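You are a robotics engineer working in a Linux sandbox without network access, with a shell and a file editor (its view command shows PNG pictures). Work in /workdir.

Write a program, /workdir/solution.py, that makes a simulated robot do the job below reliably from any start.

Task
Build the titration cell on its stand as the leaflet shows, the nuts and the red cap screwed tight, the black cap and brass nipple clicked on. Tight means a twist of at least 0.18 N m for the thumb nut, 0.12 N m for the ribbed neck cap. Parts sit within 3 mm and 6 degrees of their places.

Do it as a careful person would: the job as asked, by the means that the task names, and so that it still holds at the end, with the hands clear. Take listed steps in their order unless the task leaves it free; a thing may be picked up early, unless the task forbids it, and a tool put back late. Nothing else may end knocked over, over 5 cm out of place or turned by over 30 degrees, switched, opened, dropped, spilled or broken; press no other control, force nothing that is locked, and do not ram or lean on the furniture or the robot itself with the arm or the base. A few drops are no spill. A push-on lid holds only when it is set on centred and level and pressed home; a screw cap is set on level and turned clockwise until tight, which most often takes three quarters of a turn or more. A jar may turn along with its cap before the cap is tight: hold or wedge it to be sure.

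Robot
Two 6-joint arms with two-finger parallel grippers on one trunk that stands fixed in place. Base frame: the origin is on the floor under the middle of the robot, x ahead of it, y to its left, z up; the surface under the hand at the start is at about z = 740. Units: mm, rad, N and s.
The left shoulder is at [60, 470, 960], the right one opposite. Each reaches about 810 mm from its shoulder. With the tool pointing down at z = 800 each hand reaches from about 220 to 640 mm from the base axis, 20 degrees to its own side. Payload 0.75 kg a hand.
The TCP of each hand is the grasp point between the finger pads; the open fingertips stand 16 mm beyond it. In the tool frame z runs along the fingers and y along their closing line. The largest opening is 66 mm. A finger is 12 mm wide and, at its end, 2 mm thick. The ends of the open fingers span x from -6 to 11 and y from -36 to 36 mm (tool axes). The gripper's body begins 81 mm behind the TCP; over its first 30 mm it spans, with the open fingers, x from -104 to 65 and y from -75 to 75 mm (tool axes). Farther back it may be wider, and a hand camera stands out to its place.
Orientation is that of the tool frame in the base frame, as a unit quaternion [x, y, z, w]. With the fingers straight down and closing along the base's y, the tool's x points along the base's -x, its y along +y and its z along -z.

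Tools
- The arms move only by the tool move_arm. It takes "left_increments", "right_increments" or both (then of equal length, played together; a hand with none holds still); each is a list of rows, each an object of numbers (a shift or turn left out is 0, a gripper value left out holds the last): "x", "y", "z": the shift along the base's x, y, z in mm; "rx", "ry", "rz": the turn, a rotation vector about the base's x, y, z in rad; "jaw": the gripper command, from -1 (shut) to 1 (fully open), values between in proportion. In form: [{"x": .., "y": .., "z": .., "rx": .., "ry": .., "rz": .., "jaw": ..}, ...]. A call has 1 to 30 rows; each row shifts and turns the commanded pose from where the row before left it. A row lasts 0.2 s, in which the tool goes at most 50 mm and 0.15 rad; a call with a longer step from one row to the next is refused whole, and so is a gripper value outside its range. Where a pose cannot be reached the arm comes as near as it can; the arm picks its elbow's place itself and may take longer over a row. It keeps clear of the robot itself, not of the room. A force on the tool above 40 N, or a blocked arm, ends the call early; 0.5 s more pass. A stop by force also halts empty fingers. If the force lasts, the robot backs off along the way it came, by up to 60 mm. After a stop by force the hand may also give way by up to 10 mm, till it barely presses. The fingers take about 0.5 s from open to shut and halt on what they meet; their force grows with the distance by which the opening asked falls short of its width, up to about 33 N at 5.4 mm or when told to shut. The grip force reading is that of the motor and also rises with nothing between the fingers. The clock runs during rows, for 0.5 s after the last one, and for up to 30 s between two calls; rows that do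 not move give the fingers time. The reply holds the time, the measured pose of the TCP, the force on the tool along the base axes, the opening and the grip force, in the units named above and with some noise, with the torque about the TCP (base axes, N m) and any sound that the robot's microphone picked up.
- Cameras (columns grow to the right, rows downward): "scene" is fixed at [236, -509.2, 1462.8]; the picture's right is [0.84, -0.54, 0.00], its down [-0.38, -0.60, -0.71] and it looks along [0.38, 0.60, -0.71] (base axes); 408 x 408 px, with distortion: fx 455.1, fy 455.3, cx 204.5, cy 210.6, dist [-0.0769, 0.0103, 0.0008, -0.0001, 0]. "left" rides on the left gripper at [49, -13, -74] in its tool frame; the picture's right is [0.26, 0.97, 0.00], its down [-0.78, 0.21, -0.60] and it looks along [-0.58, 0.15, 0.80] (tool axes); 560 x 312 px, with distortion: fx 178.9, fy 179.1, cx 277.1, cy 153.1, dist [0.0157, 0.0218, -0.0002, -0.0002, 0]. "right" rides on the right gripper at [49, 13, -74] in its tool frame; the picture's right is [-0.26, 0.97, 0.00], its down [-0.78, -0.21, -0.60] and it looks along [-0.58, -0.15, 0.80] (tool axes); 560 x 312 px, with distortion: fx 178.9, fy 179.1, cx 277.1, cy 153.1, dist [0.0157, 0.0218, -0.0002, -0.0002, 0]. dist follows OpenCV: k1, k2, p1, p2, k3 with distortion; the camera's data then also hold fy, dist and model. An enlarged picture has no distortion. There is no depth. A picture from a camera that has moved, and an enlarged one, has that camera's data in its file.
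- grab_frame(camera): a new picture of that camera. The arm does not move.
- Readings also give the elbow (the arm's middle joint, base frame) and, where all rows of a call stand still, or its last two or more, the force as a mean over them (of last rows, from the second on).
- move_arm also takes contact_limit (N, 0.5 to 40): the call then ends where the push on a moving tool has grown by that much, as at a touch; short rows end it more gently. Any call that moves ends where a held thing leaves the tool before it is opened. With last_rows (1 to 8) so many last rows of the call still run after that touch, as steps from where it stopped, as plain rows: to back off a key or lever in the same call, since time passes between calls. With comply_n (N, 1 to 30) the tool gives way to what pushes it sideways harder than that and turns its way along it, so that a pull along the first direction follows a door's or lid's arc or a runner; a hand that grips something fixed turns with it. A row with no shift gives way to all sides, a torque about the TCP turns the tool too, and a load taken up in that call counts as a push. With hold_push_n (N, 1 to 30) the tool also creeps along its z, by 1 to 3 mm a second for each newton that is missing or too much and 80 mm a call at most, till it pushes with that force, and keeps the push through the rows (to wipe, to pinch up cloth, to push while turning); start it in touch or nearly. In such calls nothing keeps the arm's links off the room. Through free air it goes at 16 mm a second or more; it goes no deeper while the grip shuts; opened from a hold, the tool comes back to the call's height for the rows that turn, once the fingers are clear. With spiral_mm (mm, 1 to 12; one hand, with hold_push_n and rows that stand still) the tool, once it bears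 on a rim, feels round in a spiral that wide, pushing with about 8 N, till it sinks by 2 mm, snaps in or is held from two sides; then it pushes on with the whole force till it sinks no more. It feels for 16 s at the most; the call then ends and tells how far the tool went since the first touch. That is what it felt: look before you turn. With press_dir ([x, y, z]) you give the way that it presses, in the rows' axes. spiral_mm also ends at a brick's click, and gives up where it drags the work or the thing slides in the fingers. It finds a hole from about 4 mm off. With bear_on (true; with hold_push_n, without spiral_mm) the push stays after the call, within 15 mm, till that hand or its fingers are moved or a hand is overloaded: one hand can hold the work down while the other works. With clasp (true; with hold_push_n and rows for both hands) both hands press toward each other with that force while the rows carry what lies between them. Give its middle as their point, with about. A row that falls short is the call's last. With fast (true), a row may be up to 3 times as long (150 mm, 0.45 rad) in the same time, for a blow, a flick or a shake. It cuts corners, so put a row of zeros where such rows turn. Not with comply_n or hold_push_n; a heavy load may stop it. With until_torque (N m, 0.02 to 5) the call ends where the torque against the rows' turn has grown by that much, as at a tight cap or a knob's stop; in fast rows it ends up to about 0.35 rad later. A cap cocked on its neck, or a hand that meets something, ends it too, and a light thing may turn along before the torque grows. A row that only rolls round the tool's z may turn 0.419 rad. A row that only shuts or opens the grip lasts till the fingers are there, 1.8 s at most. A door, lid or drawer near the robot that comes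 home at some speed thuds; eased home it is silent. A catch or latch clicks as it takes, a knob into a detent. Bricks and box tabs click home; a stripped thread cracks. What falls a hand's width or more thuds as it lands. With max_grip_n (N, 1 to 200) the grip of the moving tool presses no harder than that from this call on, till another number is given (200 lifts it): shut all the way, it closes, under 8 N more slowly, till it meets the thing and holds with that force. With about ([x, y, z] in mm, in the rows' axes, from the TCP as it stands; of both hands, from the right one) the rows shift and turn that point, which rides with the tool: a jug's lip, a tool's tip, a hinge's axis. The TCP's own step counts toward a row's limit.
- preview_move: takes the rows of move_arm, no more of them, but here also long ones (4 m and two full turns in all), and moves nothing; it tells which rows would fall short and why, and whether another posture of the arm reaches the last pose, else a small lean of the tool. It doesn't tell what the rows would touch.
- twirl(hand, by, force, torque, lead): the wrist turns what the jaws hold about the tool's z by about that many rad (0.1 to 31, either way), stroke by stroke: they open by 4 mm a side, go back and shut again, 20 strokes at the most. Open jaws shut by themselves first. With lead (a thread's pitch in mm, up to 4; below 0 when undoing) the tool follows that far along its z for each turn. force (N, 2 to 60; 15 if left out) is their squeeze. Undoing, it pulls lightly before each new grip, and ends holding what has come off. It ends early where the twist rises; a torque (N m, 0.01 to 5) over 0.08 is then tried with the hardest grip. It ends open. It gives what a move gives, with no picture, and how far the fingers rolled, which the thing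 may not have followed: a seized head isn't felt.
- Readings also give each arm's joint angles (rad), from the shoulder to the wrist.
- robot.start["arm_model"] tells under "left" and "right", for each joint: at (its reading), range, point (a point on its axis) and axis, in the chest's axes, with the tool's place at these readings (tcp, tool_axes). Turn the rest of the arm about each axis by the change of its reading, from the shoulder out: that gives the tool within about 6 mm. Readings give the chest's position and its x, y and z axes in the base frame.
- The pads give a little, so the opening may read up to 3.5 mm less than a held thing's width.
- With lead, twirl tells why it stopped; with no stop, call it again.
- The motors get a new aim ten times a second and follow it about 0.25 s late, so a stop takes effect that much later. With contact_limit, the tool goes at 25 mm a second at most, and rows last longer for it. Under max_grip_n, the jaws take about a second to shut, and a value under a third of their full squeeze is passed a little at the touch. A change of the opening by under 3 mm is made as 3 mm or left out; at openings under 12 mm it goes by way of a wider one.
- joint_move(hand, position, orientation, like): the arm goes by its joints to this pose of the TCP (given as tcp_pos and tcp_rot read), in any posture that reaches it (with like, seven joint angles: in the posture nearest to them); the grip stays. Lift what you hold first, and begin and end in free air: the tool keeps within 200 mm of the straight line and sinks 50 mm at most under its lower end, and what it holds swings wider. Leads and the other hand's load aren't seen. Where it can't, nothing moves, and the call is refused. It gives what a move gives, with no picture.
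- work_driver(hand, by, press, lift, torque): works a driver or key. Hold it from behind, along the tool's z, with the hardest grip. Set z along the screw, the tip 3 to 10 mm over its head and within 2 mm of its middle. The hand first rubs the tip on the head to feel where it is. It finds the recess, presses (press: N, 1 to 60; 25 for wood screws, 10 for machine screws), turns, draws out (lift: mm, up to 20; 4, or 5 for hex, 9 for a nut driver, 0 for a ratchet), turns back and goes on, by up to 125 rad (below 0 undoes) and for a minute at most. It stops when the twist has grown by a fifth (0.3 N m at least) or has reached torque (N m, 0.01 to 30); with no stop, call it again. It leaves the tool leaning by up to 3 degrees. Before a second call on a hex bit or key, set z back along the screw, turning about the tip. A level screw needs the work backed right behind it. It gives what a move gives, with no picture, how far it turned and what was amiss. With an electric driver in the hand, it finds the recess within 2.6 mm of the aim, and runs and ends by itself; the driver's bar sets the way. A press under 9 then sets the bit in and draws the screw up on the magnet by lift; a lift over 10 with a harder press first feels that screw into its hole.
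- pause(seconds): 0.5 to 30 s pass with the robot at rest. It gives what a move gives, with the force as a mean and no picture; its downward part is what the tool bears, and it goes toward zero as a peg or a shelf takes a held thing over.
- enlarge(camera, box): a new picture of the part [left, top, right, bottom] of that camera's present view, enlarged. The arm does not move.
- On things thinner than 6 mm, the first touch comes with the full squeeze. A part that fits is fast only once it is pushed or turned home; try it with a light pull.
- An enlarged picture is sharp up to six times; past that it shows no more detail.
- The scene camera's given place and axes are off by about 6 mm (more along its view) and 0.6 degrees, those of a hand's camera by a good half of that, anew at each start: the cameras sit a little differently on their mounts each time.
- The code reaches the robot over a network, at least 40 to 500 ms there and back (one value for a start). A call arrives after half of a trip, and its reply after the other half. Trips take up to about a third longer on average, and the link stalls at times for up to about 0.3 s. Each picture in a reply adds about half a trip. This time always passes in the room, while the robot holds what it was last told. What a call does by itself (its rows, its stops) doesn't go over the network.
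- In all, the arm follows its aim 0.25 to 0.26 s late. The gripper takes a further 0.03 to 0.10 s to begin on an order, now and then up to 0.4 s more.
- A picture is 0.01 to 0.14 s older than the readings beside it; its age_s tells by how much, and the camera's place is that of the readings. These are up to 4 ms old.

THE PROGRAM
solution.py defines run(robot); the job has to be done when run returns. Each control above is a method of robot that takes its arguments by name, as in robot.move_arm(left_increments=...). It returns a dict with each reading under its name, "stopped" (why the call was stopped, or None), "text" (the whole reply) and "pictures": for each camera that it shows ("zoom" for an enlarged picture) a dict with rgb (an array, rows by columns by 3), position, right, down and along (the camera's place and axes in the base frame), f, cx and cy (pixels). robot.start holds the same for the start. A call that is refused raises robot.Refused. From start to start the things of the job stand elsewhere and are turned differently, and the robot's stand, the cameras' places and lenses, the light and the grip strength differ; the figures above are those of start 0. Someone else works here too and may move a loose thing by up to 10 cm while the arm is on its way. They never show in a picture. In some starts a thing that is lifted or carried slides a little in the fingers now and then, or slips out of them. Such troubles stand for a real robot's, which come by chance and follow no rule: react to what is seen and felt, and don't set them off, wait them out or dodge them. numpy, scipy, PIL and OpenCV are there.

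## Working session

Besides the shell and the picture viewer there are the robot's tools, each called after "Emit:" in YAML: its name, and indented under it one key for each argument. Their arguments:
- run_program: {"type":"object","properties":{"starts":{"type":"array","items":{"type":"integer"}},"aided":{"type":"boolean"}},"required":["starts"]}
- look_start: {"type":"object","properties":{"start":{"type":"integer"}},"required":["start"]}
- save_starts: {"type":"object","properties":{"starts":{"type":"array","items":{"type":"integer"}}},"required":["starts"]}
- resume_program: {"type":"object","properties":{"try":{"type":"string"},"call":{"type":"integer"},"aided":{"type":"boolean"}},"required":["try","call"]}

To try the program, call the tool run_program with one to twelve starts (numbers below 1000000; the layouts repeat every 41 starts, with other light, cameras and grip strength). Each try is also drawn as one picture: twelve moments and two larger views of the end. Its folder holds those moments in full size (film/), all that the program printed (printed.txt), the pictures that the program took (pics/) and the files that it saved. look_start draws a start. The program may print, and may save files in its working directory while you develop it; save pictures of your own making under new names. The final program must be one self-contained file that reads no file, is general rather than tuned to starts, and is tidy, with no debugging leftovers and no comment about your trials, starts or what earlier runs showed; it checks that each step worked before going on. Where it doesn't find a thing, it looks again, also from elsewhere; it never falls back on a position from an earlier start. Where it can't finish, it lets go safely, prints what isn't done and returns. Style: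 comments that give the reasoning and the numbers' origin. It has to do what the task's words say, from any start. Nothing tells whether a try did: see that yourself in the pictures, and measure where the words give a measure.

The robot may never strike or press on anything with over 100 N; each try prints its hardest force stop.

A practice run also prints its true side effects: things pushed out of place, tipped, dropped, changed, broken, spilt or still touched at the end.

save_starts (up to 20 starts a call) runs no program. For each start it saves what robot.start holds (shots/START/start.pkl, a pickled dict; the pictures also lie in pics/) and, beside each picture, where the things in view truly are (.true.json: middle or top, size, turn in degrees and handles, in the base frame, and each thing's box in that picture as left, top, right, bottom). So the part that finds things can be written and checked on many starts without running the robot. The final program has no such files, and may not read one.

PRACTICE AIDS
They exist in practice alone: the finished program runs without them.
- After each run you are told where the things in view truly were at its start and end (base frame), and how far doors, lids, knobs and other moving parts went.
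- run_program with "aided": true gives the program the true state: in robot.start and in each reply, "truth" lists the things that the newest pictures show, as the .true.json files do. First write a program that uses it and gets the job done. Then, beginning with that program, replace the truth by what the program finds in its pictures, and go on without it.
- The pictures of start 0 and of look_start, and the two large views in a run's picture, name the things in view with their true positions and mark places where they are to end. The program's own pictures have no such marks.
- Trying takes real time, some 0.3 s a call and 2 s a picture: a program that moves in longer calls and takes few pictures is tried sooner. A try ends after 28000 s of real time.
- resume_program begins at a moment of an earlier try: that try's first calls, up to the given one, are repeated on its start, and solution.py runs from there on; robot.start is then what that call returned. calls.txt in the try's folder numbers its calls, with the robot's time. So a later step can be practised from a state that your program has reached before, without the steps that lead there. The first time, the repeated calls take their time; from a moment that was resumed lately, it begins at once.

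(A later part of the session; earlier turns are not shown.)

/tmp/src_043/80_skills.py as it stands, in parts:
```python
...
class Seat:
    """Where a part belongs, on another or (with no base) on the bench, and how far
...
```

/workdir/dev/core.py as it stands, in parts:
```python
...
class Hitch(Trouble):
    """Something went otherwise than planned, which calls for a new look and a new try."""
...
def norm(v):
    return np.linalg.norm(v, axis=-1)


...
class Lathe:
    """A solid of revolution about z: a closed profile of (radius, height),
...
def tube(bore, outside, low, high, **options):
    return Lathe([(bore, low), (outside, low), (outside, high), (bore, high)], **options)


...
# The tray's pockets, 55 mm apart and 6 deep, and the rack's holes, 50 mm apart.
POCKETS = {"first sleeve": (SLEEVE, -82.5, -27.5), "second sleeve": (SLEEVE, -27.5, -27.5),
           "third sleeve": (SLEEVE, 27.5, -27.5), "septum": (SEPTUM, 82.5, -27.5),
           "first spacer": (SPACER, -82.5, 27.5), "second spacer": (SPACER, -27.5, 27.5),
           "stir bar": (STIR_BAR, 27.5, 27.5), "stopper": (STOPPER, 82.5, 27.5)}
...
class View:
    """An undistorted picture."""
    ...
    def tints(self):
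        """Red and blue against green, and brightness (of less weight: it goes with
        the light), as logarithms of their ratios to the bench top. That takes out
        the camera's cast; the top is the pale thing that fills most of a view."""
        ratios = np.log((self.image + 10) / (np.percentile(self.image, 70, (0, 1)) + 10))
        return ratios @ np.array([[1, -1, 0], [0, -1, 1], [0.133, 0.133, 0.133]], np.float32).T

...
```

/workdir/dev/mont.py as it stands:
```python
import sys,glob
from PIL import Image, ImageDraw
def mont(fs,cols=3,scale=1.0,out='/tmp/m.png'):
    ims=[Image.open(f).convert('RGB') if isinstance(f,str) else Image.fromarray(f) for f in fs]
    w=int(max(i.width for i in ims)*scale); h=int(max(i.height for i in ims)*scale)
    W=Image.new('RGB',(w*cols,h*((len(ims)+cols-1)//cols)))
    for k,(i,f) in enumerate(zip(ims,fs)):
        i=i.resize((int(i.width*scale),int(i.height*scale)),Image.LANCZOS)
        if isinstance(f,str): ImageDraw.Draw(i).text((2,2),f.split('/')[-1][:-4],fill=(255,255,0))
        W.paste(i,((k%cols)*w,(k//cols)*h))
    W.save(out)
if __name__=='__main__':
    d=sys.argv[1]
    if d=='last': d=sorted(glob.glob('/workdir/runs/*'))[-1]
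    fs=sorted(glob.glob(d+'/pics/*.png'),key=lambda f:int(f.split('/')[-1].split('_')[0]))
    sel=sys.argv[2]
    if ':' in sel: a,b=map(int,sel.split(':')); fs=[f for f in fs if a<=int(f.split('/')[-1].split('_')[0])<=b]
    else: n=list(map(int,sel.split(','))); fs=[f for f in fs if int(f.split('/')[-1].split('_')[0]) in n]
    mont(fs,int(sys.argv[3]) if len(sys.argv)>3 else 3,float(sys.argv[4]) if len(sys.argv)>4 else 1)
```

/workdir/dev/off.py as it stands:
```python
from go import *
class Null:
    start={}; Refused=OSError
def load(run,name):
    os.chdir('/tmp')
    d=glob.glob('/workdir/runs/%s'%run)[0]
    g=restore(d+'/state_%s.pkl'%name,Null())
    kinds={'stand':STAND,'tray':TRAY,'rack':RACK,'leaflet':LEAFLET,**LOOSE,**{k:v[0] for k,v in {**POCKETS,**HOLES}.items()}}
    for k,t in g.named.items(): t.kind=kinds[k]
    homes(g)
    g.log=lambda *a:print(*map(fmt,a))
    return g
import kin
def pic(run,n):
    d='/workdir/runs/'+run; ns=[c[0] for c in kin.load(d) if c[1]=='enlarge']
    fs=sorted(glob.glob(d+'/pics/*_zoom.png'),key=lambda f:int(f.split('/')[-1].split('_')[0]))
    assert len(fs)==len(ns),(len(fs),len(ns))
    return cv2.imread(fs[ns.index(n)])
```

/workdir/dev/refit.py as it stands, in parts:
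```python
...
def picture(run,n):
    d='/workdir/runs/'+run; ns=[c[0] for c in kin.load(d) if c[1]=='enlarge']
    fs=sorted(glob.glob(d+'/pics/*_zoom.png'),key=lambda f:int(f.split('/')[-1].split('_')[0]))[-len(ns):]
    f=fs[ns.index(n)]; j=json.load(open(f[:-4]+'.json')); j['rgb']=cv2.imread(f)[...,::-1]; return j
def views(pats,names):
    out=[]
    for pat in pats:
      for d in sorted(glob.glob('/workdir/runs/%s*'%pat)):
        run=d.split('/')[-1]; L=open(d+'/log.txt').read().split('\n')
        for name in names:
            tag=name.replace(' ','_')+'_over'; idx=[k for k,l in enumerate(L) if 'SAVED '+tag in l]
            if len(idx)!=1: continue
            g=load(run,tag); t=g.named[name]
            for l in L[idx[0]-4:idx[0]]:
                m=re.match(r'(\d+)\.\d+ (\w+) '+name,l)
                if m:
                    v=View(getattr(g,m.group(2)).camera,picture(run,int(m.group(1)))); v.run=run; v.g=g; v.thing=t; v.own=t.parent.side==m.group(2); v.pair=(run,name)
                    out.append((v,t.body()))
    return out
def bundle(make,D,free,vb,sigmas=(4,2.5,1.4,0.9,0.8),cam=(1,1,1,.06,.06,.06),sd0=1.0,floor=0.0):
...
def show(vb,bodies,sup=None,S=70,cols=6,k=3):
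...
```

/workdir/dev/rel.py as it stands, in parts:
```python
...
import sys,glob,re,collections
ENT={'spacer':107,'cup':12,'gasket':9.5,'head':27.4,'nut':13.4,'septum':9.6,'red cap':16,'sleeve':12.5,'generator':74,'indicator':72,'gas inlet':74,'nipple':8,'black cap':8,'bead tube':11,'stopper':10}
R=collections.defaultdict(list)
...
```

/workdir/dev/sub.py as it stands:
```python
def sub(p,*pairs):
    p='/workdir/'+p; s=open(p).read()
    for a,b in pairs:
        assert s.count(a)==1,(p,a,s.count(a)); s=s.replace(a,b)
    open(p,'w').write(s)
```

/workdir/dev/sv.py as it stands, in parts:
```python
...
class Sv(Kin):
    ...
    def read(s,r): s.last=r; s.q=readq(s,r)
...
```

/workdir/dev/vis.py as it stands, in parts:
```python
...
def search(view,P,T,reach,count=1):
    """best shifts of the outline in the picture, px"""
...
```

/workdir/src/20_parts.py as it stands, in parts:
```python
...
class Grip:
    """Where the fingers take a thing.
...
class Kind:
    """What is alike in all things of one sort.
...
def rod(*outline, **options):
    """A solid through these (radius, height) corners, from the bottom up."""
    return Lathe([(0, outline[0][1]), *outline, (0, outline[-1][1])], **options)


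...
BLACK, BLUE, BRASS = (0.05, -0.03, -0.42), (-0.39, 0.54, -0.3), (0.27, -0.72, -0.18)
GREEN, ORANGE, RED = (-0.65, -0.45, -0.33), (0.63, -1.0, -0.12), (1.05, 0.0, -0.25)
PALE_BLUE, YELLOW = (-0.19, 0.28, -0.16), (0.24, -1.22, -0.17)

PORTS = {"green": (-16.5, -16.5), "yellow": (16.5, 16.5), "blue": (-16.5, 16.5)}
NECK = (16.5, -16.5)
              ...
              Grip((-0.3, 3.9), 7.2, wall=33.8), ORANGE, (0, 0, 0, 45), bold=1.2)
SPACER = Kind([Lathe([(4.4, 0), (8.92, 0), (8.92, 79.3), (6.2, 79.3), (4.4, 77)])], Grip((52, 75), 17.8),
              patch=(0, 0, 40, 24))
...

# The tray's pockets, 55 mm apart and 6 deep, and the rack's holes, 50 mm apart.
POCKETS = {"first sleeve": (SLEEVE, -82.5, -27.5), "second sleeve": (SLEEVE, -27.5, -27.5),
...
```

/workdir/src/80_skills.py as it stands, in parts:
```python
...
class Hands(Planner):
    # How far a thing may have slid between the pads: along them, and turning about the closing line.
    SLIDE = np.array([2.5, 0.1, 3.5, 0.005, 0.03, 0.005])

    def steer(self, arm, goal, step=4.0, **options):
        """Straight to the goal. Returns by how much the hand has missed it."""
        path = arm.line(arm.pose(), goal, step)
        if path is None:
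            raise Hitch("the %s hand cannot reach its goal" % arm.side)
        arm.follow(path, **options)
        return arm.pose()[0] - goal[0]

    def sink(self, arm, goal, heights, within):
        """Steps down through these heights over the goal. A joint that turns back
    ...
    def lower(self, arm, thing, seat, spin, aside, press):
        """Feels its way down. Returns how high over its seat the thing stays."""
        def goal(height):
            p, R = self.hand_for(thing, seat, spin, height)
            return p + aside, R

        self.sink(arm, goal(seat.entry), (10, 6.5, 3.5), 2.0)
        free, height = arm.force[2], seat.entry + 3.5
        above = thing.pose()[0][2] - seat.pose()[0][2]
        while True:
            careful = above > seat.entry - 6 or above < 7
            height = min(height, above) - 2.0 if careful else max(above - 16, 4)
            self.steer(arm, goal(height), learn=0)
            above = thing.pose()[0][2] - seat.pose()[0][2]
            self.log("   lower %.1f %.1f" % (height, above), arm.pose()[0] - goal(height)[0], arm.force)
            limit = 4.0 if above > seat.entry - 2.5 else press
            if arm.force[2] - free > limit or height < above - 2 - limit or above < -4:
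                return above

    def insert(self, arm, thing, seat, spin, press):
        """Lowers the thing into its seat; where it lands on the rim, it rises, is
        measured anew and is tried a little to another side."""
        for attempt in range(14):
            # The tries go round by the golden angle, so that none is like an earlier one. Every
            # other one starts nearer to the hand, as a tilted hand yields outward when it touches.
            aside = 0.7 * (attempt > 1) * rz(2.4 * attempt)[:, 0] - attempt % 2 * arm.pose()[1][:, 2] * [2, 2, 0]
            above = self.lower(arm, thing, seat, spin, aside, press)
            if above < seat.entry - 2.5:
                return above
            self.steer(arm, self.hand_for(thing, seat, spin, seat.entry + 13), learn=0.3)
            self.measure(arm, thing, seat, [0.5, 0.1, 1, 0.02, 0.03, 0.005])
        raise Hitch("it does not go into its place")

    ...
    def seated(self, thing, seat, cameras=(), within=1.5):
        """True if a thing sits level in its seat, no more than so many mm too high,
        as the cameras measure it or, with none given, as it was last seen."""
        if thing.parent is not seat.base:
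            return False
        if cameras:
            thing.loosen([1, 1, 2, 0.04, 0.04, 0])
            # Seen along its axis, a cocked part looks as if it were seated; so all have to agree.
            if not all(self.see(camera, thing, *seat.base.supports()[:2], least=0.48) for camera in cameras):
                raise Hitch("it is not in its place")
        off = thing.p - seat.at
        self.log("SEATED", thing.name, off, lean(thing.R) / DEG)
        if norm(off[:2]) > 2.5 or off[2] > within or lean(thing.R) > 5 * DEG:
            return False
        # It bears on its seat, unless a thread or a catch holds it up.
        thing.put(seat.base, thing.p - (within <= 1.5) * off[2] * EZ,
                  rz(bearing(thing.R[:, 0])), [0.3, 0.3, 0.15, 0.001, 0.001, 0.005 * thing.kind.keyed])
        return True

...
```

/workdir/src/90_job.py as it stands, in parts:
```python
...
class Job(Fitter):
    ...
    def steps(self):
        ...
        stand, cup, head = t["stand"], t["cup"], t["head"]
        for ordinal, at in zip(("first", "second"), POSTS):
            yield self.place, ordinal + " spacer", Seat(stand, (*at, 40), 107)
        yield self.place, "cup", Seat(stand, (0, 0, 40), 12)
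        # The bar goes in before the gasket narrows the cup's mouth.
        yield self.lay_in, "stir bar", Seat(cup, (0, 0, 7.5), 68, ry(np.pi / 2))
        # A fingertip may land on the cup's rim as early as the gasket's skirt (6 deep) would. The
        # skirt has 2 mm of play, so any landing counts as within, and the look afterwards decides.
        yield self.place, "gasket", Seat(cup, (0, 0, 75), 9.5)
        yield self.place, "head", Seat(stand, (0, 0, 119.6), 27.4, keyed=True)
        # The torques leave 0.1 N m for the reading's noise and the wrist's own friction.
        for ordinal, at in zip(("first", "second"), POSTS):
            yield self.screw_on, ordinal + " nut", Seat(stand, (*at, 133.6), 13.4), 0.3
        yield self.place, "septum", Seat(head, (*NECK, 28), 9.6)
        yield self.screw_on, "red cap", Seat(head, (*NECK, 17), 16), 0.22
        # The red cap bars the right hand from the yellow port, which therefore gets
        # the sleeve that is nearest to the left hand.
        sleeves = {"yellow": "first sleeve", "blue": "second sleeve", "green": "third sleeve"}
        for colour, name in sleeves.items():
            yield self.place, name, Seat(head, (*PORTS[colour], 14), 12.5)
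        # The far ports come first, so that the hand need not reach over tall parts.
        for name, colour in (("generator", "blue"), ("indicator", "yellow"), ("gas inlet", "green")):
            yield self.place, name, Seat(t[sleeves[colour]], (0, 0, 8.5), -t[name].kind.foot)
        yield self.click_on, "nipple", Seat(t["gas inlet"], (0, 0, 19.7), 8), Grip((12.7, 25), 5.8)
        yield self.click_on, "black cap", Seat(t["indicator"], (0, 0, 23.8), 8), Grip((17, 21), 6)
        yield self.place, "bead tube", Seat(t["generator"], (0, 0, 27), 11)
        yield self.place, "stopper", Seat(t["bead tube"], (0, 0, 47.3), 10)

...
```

View /tmp/m.png

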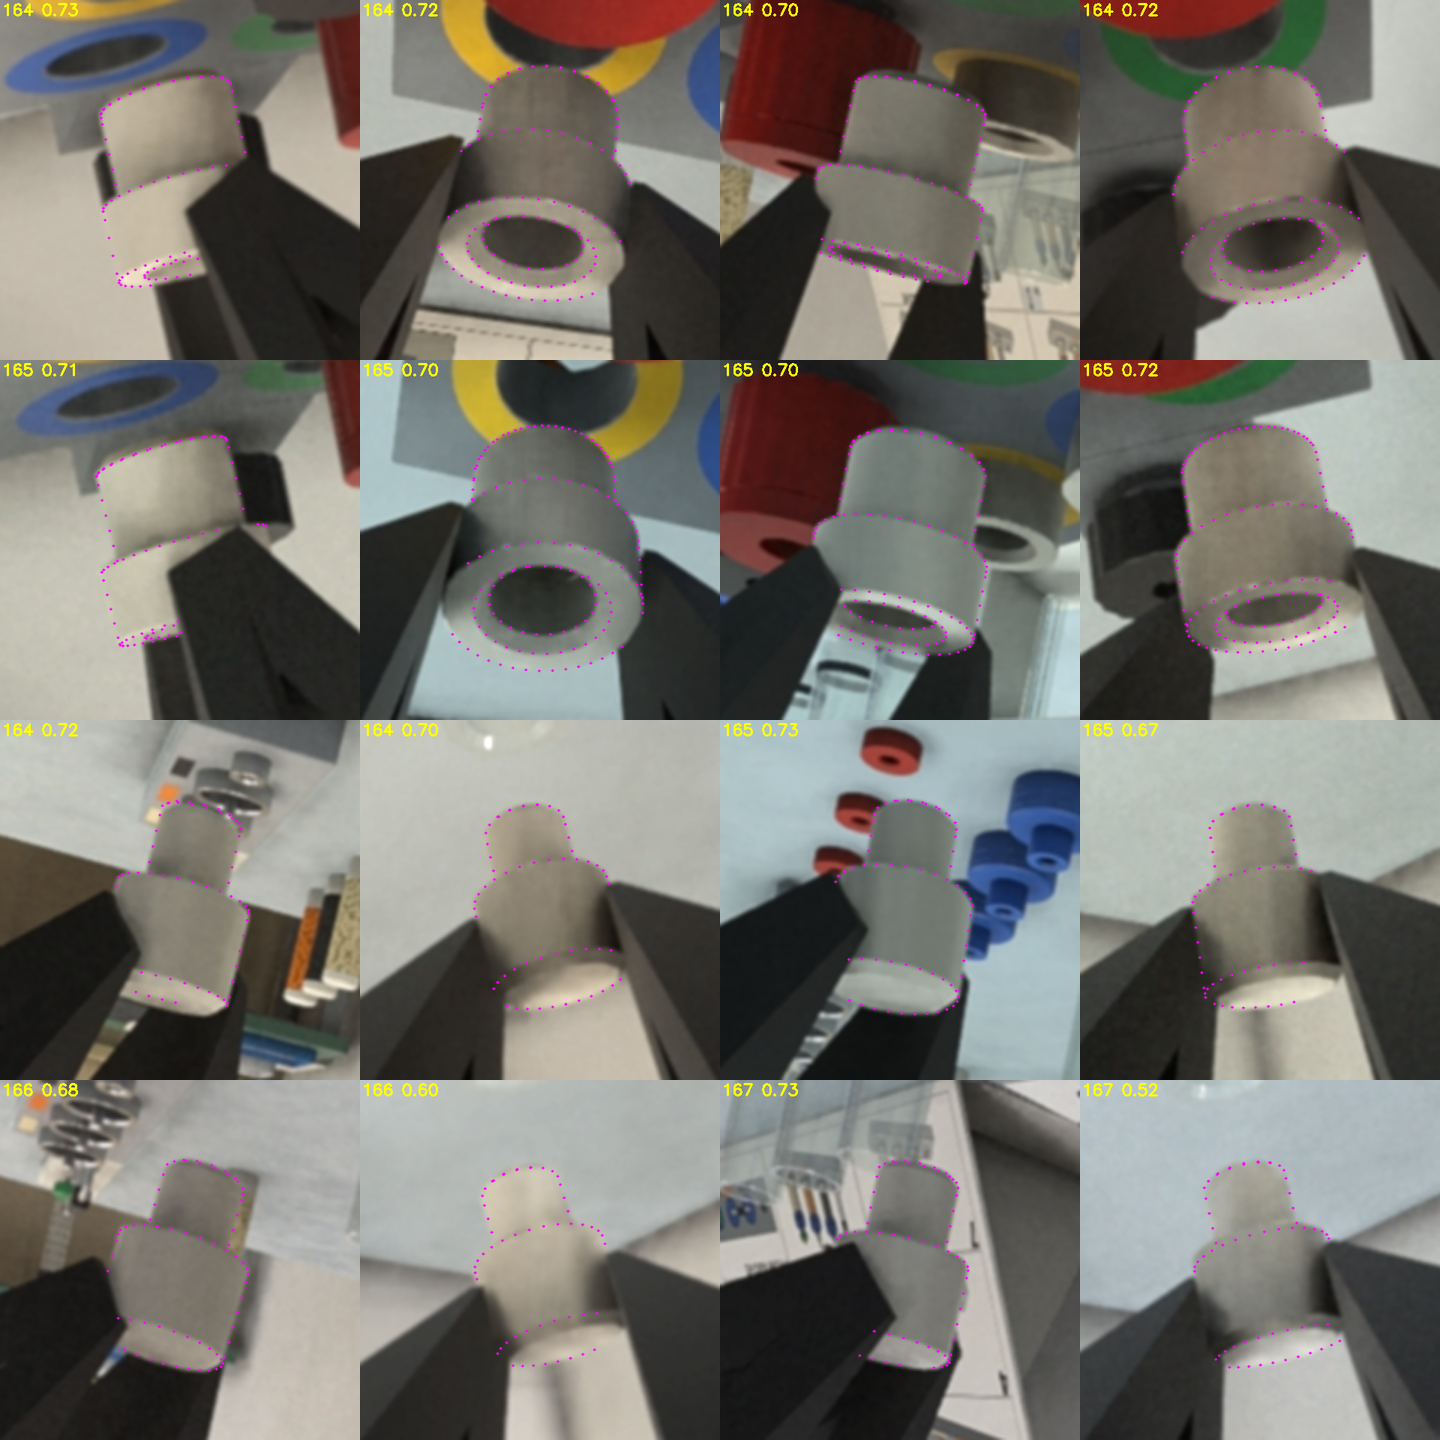

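View /tmp/m2.png

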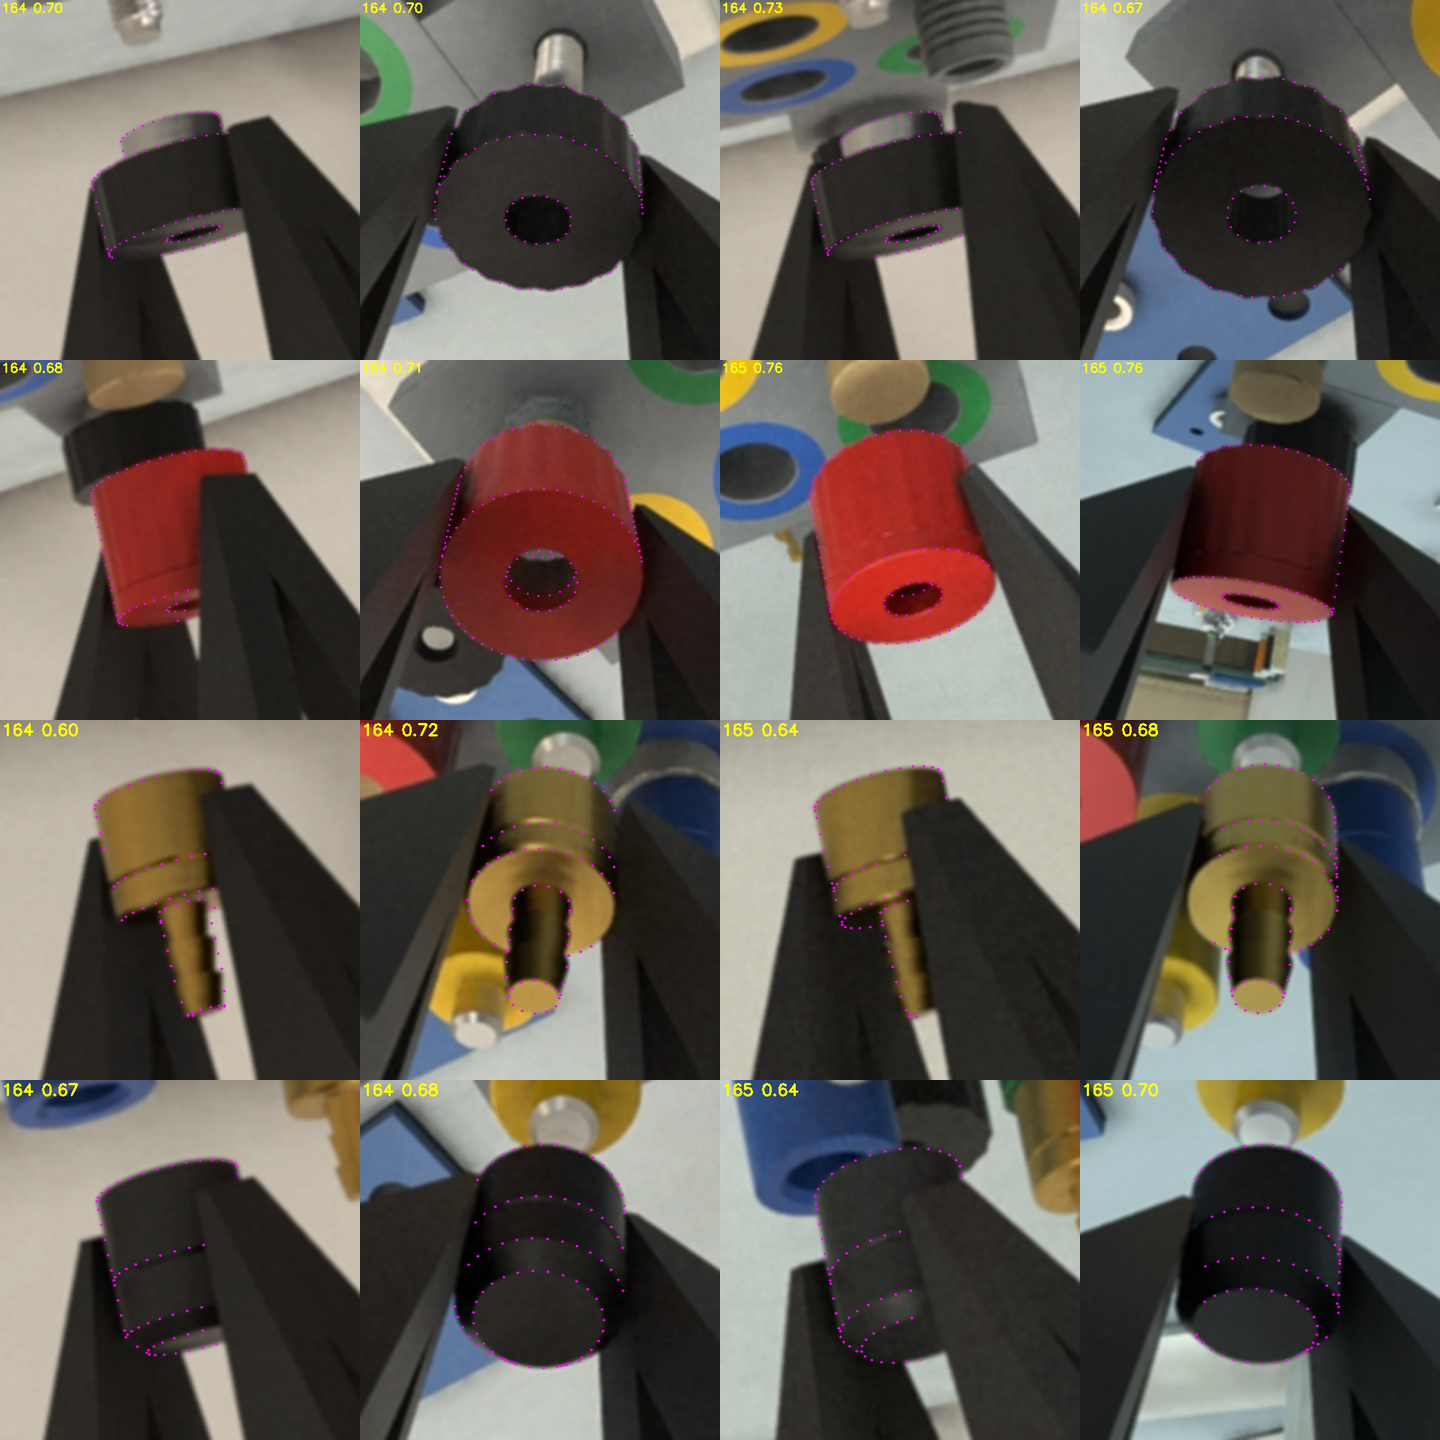

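```bash
cd /workdir/dev; cat > /tmp/a.py <<'EOF'
from refit import *
import sys
def do(names,kind,make,D,fixed=(),S=80,n=4,pre=True):
    vb=views(['071','064'],names); print(names[0],len(vb))
    bundle(lambda D:kind.solids,{},[],vb)
    free=[k for k in D if k not in fixed]
    D,B,s=bundle(make,D,[],vb); vb=[(v,b) for (v,_),b in zip(vb,B)]
    D,B,s=bundle(make,D,free,vb,floor=.42,sigmas=(1.4,1,.8,.8,.8))
    show(vb[:n],B,s,S=S,cols=4); os.system('cp /tmp/m.png /tmp/m_%s.png'%names[0].replace(' ','_'))
do(['first sleeve','third sleeve'],SLEEVE,lambda D:[Lathe([(D['b'],-D['L']),(D['r0'],-D['L']),(D['r'],-D['c']),(D['r'],0),(D['R'],0),(D['R'],D['h']),(D['m'],D['h']),(D['b'],D['k'])])],
   dict(b=5.65,L=12.1,r0=7.0,r=8.23,c=11.0,R=10.46,h=8.84,m=7.19,k=7.34))
do(['stopper'],STOPPER,lambda D:[rod((D['r0'],-D['L']),(D['r'],-D['c']),(D['r'],0),(D['R'],0),(D['R'],D['h']),(D['t'],D['H']))],dict(r0=3.8,L=9.9,r=4.76,c=9,R=7.87,h=10.1,t=6.9,H=11.1))
do(['bead tube'],BEAD_TUBE,lambda D:[rod((D['r0'],-D['L']),(D['r'],-D['c']),(D['r'],0),(D['a'],0),(D['R'],D['k']),(D['R'],D['h']),(D['t'],D['H']),plain=(5,6)),tube(D['b'],D['t2'],D['H'],D['T'],glass=True)],
   dict(r0=3.6,L=11.5,r=4.6,c=10.5,a=9,R=10.5,k=2.8,h=33,t=8,H=37.2,b=5.5,t2=8,T=47.3),S=130)
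do(['generator'],GENERATOR,lambda D:[Lathe([(0,0),(D['R'],0),(D['R'],D['h']),(D['m'],D['h']),(D['b'],D['k']),(D['b'],14),(0,14)],lines=[(D['R'],D['l'])]),rod((D['r0'],-D['L']),(D['r'],-D['c']),(D['r'],0),glass=True)],
   dict(R=9.41,h=27,m=6.22,b=5.04,k=25.8,l=13.5,r0=3,L=74,r=4.8,c=72),S=150)
do(['indicator'],INDICATOR,lambda D:[rod((D['R'],0),(D['R'],D['h']),(D['p'],D['h']),(D['p'],D['k']),(D['t'],D['H'])),rod((D['r0'],-D['L']),(D['r'],-D['c']),(D['r'],0),glass=True)],
   dict(R=8.9,h=23.8,p=3.96,k=31,t=3,H=32,r0=3,L=72,r=4.8,c=70),S=150)
do(['gas inlet'],GAS_INLET,lambda D:[rod((D['R'],0),(D['R'],D['h']),(D['p'],D['h']),(D['p'],D['k']),(D['t'],D['H'])),rod((D['r0'],-D['L']),(D['r0'],-D['c2']),(D['r'],-D['c']),(D['r'],0))],
   dict(R=8.86,h=19.7,p=3.96,k=27,t=3,H=28,r0=2.5,L=74,r=4.8,c=20,c2=25),S=150)
do(['first spacer','second spacer'],SPACER,lambda D:[Lathe([(D['b'],0),(D['R'],0),(D['R'],D['h']),(D['m'],D['h']),(D['b'],D['k'])])],dict(b=4.4,R=8.92,h=79.3,m=6.2,k=77),S=150)
EOF
python3 - < /tmp/a.py; python3 - <<'EOF'
import cv2,numpy as np
cv2.imwrite('/tmp/m.png',np.vstack([cv2.imread('/tmp/m_%s.png'%n)[:360] for n in ('first_sleeve','stopper','bead_tube','gas_inlet')]))
EOF
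```

```text
first sleeve 94
support other 0.588 own 0.584 
support other 0.697 own 0.683 
support other 0.709 own 0.687 b=5.65(0.02) L=11.11(0.04) r0=8.14(0.03) r=8.23(0.02) c=11.03(0.03) R=10.46(0.02) h=8.84(0.02) m=7.20(0.02) k=7.35(0.03)
stopper 48
support other 0.611 own 0.523 
support other 0.616 own 0.617 
support other 0.694 own 0.679 r0=3.95(0.23) L=9.22(0.11) r=4.73(0.02) c=8.75(0.04) R=7.84(0.02) h=10.56(0.03) t=6.60(0.04) H=11.75(0.03)
bead tube 48
support other 0.669 own 0.628 
support other 0.660 own 0.613 
support other 0.701 own 0.649 r0=3.67(0.32) L=11.15(0.14) r=4.69(0.03) c=10.61(0.06) a=8.13(0.06) R=10.45(0.02) k=3.83(0.12) h=33.86(0.16) t=7.89(0.04) H=37.77(0.05) b=5.42(0.04) t2=7.73(0.02) T=47.77(0.06)
generator 48
support other 0.613 own 0.660 
support other 0.613 own 0.660 
support other 0.655 own 0.683 R=9.36(0.03) h=26.87(0.05) m=6.13(0.08) b=4.89(0.13) k=25.68(0.09) l=13.12(0.06) r0=3.26(0.09) L=74.53(0.24) r=5.19(0.02) c=72.93(0.22)
indicator 48
support other 0.640 own 0.665 
support other 0.640 own 0.665 
support other 0.671 own 0.677 R=8.88(0.03) h=23.72(0.06) p=3.88(0.04) k=30.70(0.08) t=2.91(0.07) H=31.87(0.07) r0=3.57(0.06) L=72.05(0.23) r=5.14(0.02) c=70.71(0.22)
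gas inlet 48
support other 0.624 own 0.606 
support other 0.624 own 0.606 
support other 0.654 own 0.651 R=8.78(0.04) h=19.77(0.06) p=3.83(0.04) k=26.65(0.07) t=2.80(0.08) H=27.89(0.07) r0=2.59(0.02) L=74.15(0.23) r=5.32(0.03) c=22.04(0.13) c2=25.57(0.19)
first spacer 96
support other 0.760 own 0.743 
support other 0.760 own 0.743 
support other 0.765 own 0.744 b=4.40(1.00) R=8.96(0.01) h=78.83(0.83) m=6.20(1.00) k=77.00(1.00)
```

View /tmp/m.png

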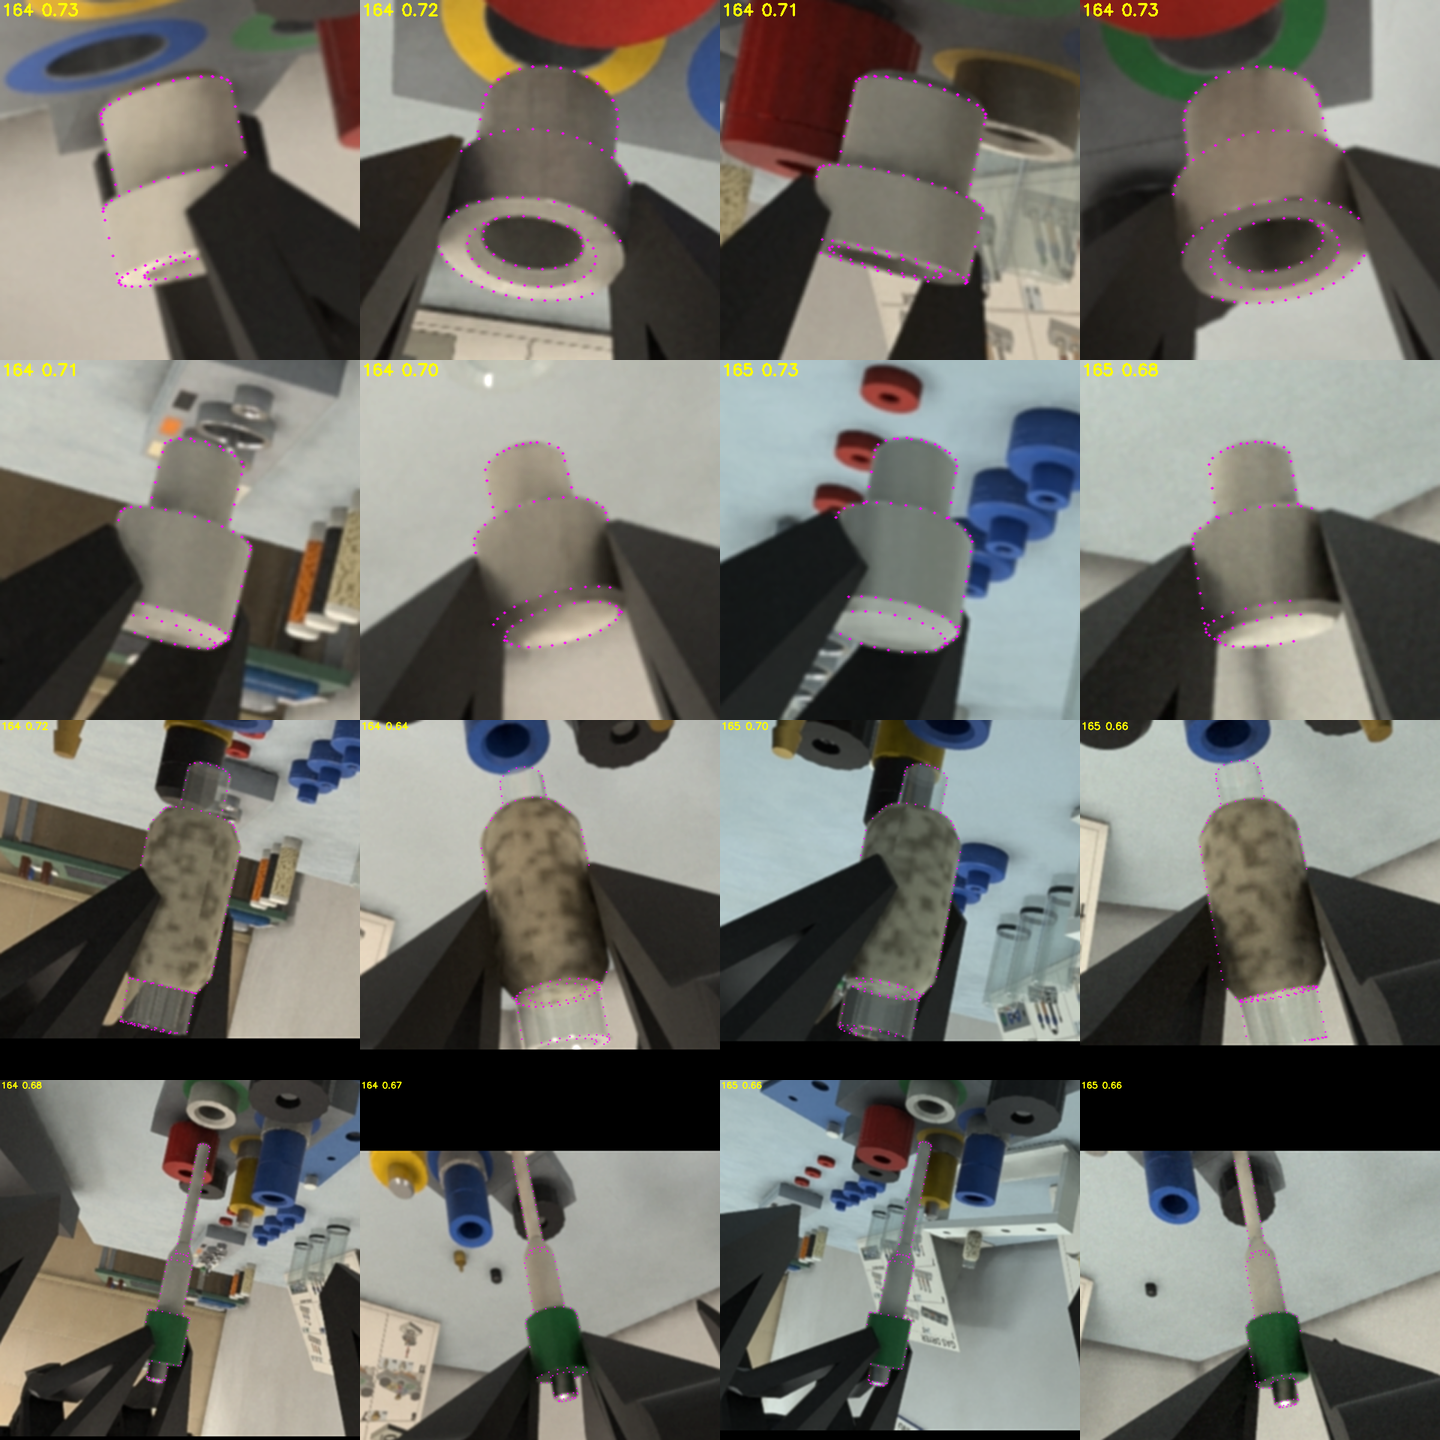

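```bash
cd /workdir/dev; cat > /tmp/a.py <<'EOF'
from refit import *
def do(names,kind,make,D,fixed=(),S=80,n=4,pre=True):
    vb=views(['071','064'],names); print(names[0],len(vb))
    bundle(lambda D:kind.solids,{},[],vb)
    free=[k for k in D if k not in fixed]
    D,B,s=bundle(make,D,[],vb); vb=[(v,b) for (v,_),b in zip(vb,B)]
    D,B,s=bundle(make,D,free,vb,floor=.35,sigmas=(2,1.4,1,.8,.8,.8))
    show(vb[:n],B,s,S=S,cols=4); os.system('cp /tmp/m.png /tmp/m_%s.png'%names[0].replace(' ','_'))
do(['cup'],CUP,lambda D:[Lathe([(0,0),(D['r'],0),(D['r'],D['a']),(D['R'],D['b']),(D['R'],D['h']),(D['i'],D['h']),(D['i'],29),(23,17),(23,3),(0,3)],glass=True,plain=(2,3,5,6,7,8),lines=[(D['R'],D[k]) for k in('l1','l2','l3')])],
   dict(r=25,a=16,R=33,b=28,h=74.6,i=31,l1=34.5,l2=46.5,l3=58.5),S=150)
do(['gasket'],GASKET,lambda D:[Lathe([(D['s'],-D['L']),(D['R'],-D['L']),(D['R'],D['h']),(D['b'],D['h']),(D['b'],0),(D['s'],0)])],dict(s=35.2,L=6,R=37.4,h=3.9,b=30.2),S=150)
class C: 
    arms=[]; parent=None
    def pose(s): return np.zeros(3),np.eye(3)
for n in (685,691,693):
    v=View(C(),picture('071_start175',n)); t=v.tints(); m=(t[...,0]>.12)&(t[...,1]<-.15); print(n,m.sum(),np.median(t[m],0).round(2).tolist(),np.percentile(t[m],[15,85],0).round(2).tolist())
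for d in sorted(glob.glob('/workdir/runs/071*'))+sorted(glob.glob('/workdir/runs/064*')):
    run=d.split('/')[-1]; L=open(d+'/log.txt').read().split('\n'); i=[k for k,l in enumerate(L) if 'plan septum' in l][0]; n=int(L[i+1].split('.')[0])
    v=View(C(),picture(run,n)); t=v.tints(); c=cv2.imread('%s/fits/%04d_%03d.jpg'%(d,n,int(L[i+1].split()[0].split('.')[1]))).astype(int); ys,xs=np.nonzero((c[...,0]-c[...,1]>50)&(c[...,2]-c[...,1]>50)&(abs(c[...,0]-c[...,2])<40))
    x,y=int(xs.mean()/1.25),int(ys.mean()/1.25); ref=v.image[y,x]; print(run,np.median(t[y-15:y+15,x-15:x+15].reshape(-1,3),0).round(2).tolist())
EOF
python3 - < /tmp/a.py; python3 - <<'EOF'
import cv2,numpy as np
cv2.imwrite('/tmp/m.png',np.vstack([cv2.imread('/tmp/m_%s.png'%n)[:360] for n in ('cup','gasket')]))
EOF
```

```text
cup 48
support other 0.523 own 0.564 
support other 0.523 own 0.564 
support other 0.535 own 0.570 r=25.30(0.02) a=16.64(0.13) R=33.13(0.03) b=29.85(0.13) h=73.54(0.06) i=31.00(1.00) l1=34.04(0.04) l2=46.09(0.04) l3=58.11(0.05)
gasket 40
support other 0.723 own 0.748 
support other 0.723 own 0.748 
support other 0.726 own 0.751 s=35.16(0.10) L=5.91(0.04) R=37.42(0.04) h=3.83(0.03) b=30.18(0.03)
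685 12665 [0.1599999964237213, -0.30000001192092896, -0.10000000149011612] [[0.15, -0.31, -0.19], [0.18, -0.28, -0.04]]
691 425 [0.17000000178813934, -0.30000001192092896, -0.10000000149011612] [[0.15, -0.31, -0.15], [0.18, -0.24, -0.05]]
693 5613 [0.18000000715255737, -0.3100000023841858, -0.10999999940395355] [[0.17, -0.32, -0.17], [0.19, -0.28, -0.05]]
071_start164 [0.36000001430511475, -0.5299999713897705, 0.10999999940395355]
071_start165 [0.38999998569488525, -0.5899999737739563, 0.10000000149011612]
071_start166 [0.3799999952316284, -0.5699999928474426, 0.10999999940395355]
071_start167 [0.3700000047683716, -0.5699999928474426, 0.09000000357627869]
071_start168 [0.3499999940395355, -0.5600000023841858, 0.10000000149011612]
071_start169 [0.3700000047683716, -0.550000011920929, 0.10999999940395355]
071_start170 [0.3799999952316284, -0.5899999737739563, 0.1599999964237213]
071_start171 [0.3799999952316284, -0.5799999833106995, 0.15000000596046448]
071_start172 [0.36000001430511475, -0.5600000023841858, 0.10999999940395355]
071_start173 [0.3400000035762787, -0.4699999988079071, 0.10000000149011612]
071_start174 [0.38999998569488525, -0.5899999737739563, 0.10000000149011612]
071_start175 [0.3799999952316284, -0.5699999928474426, 0.10999999940395355]
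064_start100 [0.3499999940395355, -0.5600000023841858, 0.11999999731779099]
064_start101 [0.36000001430511475, -0.5299999713897705, 0.09000000357627869]Traceback (most recent call last):
  File "<stdin>", line 18, in <module>
ValueError: invalid literal for int() with base 10: '656 TEXT stops so far: 1'
```

```bash
cd /workdir; python3 - <<'EOF'
import sys; sys.path.insert(0,'dev')
from sub import sub
s=open('src/20_parts.py').read()
a=s.index("SPACER = Kind("); b=s.index("# The tray's pockets")
s=s[:a]+'''SPACER = Kind([Lathe([(4.4, 0), (8.95, 0), (8.95, 79.3), (6.2, 79.3), (4.4, 77)])], Grip((52, 75), 17.8),
              patch=(0, 0, 40, 24))
STIR_BAR = Kind([rod((2.2, 0), (3.85, 1.3), (4.45, 4), (4.45, 21), (3.85, 23.7), (2.2, 25), plain=(3, 4))],
                Grip((8, 17), 8.9), patch=(0, 0, 12.5, 9))
NUT = Kind([Lathe([(4.32, 0), (7.8, 0), (7.8, 5), (13.7, 5), (13.7, 15.9), (4.32, 15.9)])],
           Grip((3.5, 15.7), 27.6), BLACK)
SEPTUM = Kind([rod((3.4, -9.15), (4.44, -8.2), (4.44, 0), (7.32, 0), (7.32, 5.7))], Grip((0, 5.7), 14.6), TAN)
RED_CAP = Kind([Lathe([(8.3, 0), (12.42, 0), (12.42, 19.75), (4.4, 19.75), (4.4, 16.3), (8.3, 16.3)])],
               Grip((6, 19.7), 24.8), RED)
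SLEEVE = Kind([Lathe([(5.65, -12.1), (7.1, -12.1), (8.23, -11.07), (8.23, 0), (10.46, 0), (10.46, 8.85), (7.2, 8.85),
                      (5.65, 7.35)])], Grip((1.5, 8.8), 20.9))
GAS_INLET = Kind([rod((8.8, 0), (8.8, 19.8), (3.85, 19.8), (3.85, 26.7), (2.8, 27.9)),
                  rod((2.6, -74.1), (2.6, -25.6), (5.3, -22), (5.3, 0))], Grip((6, 19.7), 17.7), GREEN, (0, 0, 10, 11))
INDICATOR = Kind([rod((8.88, 0), (8.88, 23.75), (3.9, 23.75), (3.9, 30.7), (2.9, 31.9)),
                  rod((3.6, -72.1), (5.15, -70.7), (5.15, 0), glass=True)],
                 Grip((8, 23.7), 17.8), YELLOW, (0, 0, 12, 11))
GENERATOR = Kind([Lathe([(0, 0), (9.38, 0), (9.38, 26.9), (6.2, 26.9), (5, 25.7), (5, 14), (0, 14)],
                        lines=[(9.38, 13.1)]),
                  rod((3.3, -74.4), (5.19, -72.9), (5.19, 0), glass=True)], Grip((10, 26.9), 18.8), BLUE, (0, 0, 13, 11))
NIPPLE = Kind([Lathe([(4.2, 0), (7.35, 0), (7.35, 12.9), (2.8, 12.9), (2.8, 21.5), (2.25, 24.8), (0, 24.8), (0, 9),
                      (4.2, 9)], plain=(4,), lines=[(7.35, 9.05)])], Grip((3, 12.7), 15), BRASS)
BLACK_CAP = Kind([Lathe([(4.2, 0), (7.97, 0), (7.97, 14.9), (6, 17), (0, 17), (0, 9), (4.2, 9)],
                        lines=[(7.97, 8.6)])], Grip((3.5, 14.9), 15.9), BLACK)
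BEAD_TUBE = Kind([rod((3.7, -11.3), (4.7, -10.6), (4.7, 0), (8.15, 0), (10.45, 3.8), (10.45, 33.9), (7.85, 37.8),
                      plain=(5, 6)), tube(5.42, 7.75, 37.8, 47.8, glass=True)],
                 Grip((14, 32), 21), patch=(0, 0, 18, 18))
STOPPER = Kind([rod((3.9, -9.5), (4.74, -8.8), (4.74, 0), (7.85, 0), (7.85, 10.6), (6.6, 11.75))],
               Grip((2, 10.6), 15.7), bold=0.96)

'''+s[b:]
open('src/20_parts.py','w').write(s)
sub('src/20_parts.py',("PALE_BLUE, YELLOW = (-0.19, 0.28, -0.16), (0.24, -1.22, -0.17)","PALE_BLUE, TAN, YELLOW = (-0.19, 0.28, -0.16), (0.18, -0.32, -0.11), (0.24, -1.22, -0.17)"))
sub('src/90_job.py',
('Seat(cup, (0, 0, 75), 9.5)','Seat(cup, (0, 0, 75), 6 + 1 + self.WITHIN)'),
('Seat(head, (*NECK, 28), 9.6)','Seat(head, (*NECK, 28), -SEPTUM.foot)'),
('Seat(head, (*PORTS[colour], 14), 12.5)','Seat(head, (*PORTS[colour], 14), -SLEEVE.foot)'),
('(0, 0, 8.5), -t[name].kind.foot','(0, 0, SLEEVE.top), -t[name].kind.foot'),
('(0, 0, 19.7), 8), Grip((12.7, 25), 5.8)','(0, 0, 19.8), 8), Grip((12.9, 24.8), 5.8)'),
('(0, 0, 23.8), 8)','(0, 0, 23.75), 8)'),
('(0, 0, 27), 11)','(0, 0, GENERATOR.top), -BEAD_TUBE.foot)'),
('(0, 0, 47.3), 10)','(0, 0, BEAD_TUBE.top), -STOPPER.foot)'))
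sub('src/80_skills.py',
('''    SLIDE = np.array([2.5, 0.1, 3.5, 0.005, 0.03, 0.005])
''','''    SLIDE = np.array([2.5, 0.1, 3.5, 0.005, 0.03, 0.005])
    # A part that bears on a rim seems to sink by up to 3 mm, as it and the hand give way. Deeper, it is within.
    WITHIN = 3.5
'''),
("above > seat.entry - 2.5 else press","above > seat.entry - self.WITHIN else press"),
("if above < seat.entry - 2.5:","if above < seat.entry - self.WITHIN:"),
('''        if norm(off[:2]) > 2.5 or off[2] > within''','''        if off[2] < -2.5:
            raise Hitch("its seat is bare")      # what was taken for it is the rim that should bear it
        if norm(off[:2]) > 2.5 or off[2] > within'''))
EOF
cat dev/offl.py; grep -h "SEATED" runs/071*/log.txt runs/064*/log.txt runs/063*/log.txt | grep -v bar | python3 -c "
import sys,re,collections
R=collections.defaultdict(list)
for l in sys.stdin:
    m=re.search(r'SEATED (.*?) \[(.*)\] (\S+)',l); R[re.sub('first |second |third ','',m.group(1))].append(float(m.group(2).split()[2]))
for k,v in R.items(): v.sort(); print(k,len(v),v[:3],v[len(v)//2],v[-3:])
"; grep -n "def fade\|def update\|def loosen\|def put\|def hand_to" -A12 src/30_belief.py | sed -n 1,75p
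```

```text
import sys,os; sys.path.insert(0,'/workdir/dev'); os.makedirs('/tmp/w',exist_ok=True); os.chdir('/tmp/w')
import build; open('/workdir/dev/core.py','w').write(build.text())
from aid import *
class Dummy:
    start={'pictures':{}}; Refused=Exception
spacer 68 [-0.2, 0.2, 0.2] 0.6 [0.9, 0.9, 1.0]
cup 34 [-0.8, -0.7, -0.7] -0.2 [0.3, 0.3, 0.6]
gasket 45 [0.0, 0.1, 0.2] 0.5 [2.1, 2.1, 8.0]
head 34 [0.0, 0.0, -0.0] 0.1 [0.3, 0.3, 0.3]
nut 136 [-1.1, -1.1, -1.0] 7.2 [7.9, 7.9, 8.1]
septum 35 [-4.1, 0.2, 0.2] 0.4 [0.5, 0.5, 5.9]
red cap 68 [-0.0, 0.3, 0.4] 4.3 [4.6, 4.6, 4.7]
sleeve 102 [0.2, 0.3, 0.3] 0.4 [0.5, 0.5, 0.6]
generator 34 [0.1, 0.1, 0.2] 0.4 [0.5, 0.5, 0.5]
indicator 34 [0.0, 0.1, 0.1] 0.4 [0.4, 0.5, 0.6]
gas inlet 34 [0.2, 0.3, 0.3] 0.5 [0.6, 0.6, 0.7]
nipple 68 [-3.1, -2.8, -2.5] 1.3 [1.8, 1.8, 1.9]
black cap 62 [0.0, 0.1, 0.1] 1.4 [2.1, 2.1, 2.1]
bead tube 34 [0.7, 0.7, 0.7] 1.0 [1.3, 1.4, 1.4]
stopper 33 [-0.4, -0.4, -0.3] -0.1 [0.2, 0.2, 0.2]
24:    def fade(self, states, keep, spread):
25-        """Keeps a share of what is known of these states; the rest is new chance."""
26-        self.cov[states] *= keep
27-        self.cov[:, states] *= keep
28-        self.cov[states, states] += (1 - keep ** 2) * np.diag(np.square(spread))
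29-
30:    def update(self, A, prior, found, information):
31-        """The quantities A x, whose covariance was `prior`, came out as
32-        `found` in a fit that added this much information."""
33-        gain = np.linalg.solve(prior, A @ self.cov).T
34-        after = np.linalg.inv(np.linalg.inv(prior) + information)
35-        change = gain @ found
36-        self.cov -= gain @ (prior - after) @ gain.T
37-        self.cov = (self.cov + self.cov.T) / 2
38-        for owner in self.owners:
39-            owner.absorb(change[owner.states])
40-
41-
42-class Frame:
--
70:    def put(self, parent, p, R, spread):
71-        self.parent, self.p, self.R = parent, np.array(p, float), np.array(R, float)
72-        self.belief.reset(self.states, spread)
73-
74:    def hand_to(self, parent, spread):
75-        """Stays where it is, but goes with another parent from now on."""
76-        (p, R), (p0, R0) = self.pose(), parent.pose()
77-        self.put(parent, (p - p0) @ R0, R0.T @ R, spread)
78-
79:    def loosen(self, spread):
80-        self.belief.cov[self.states, self.states] += np.diag(np.square(spread))
81-
82-    def supports(self):
83-        """Itself, what it rests on, and so on down to the bench."""
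84-        return [self] + (self.parent.supports() if self.parent else [])
85-
86-    def rides_on(self, other):
87-        return self is other or (self.parent is not None and self.parent.rides_on(other))
88-
89-
90-class Body:
91-    """Solids at a pose."""
```

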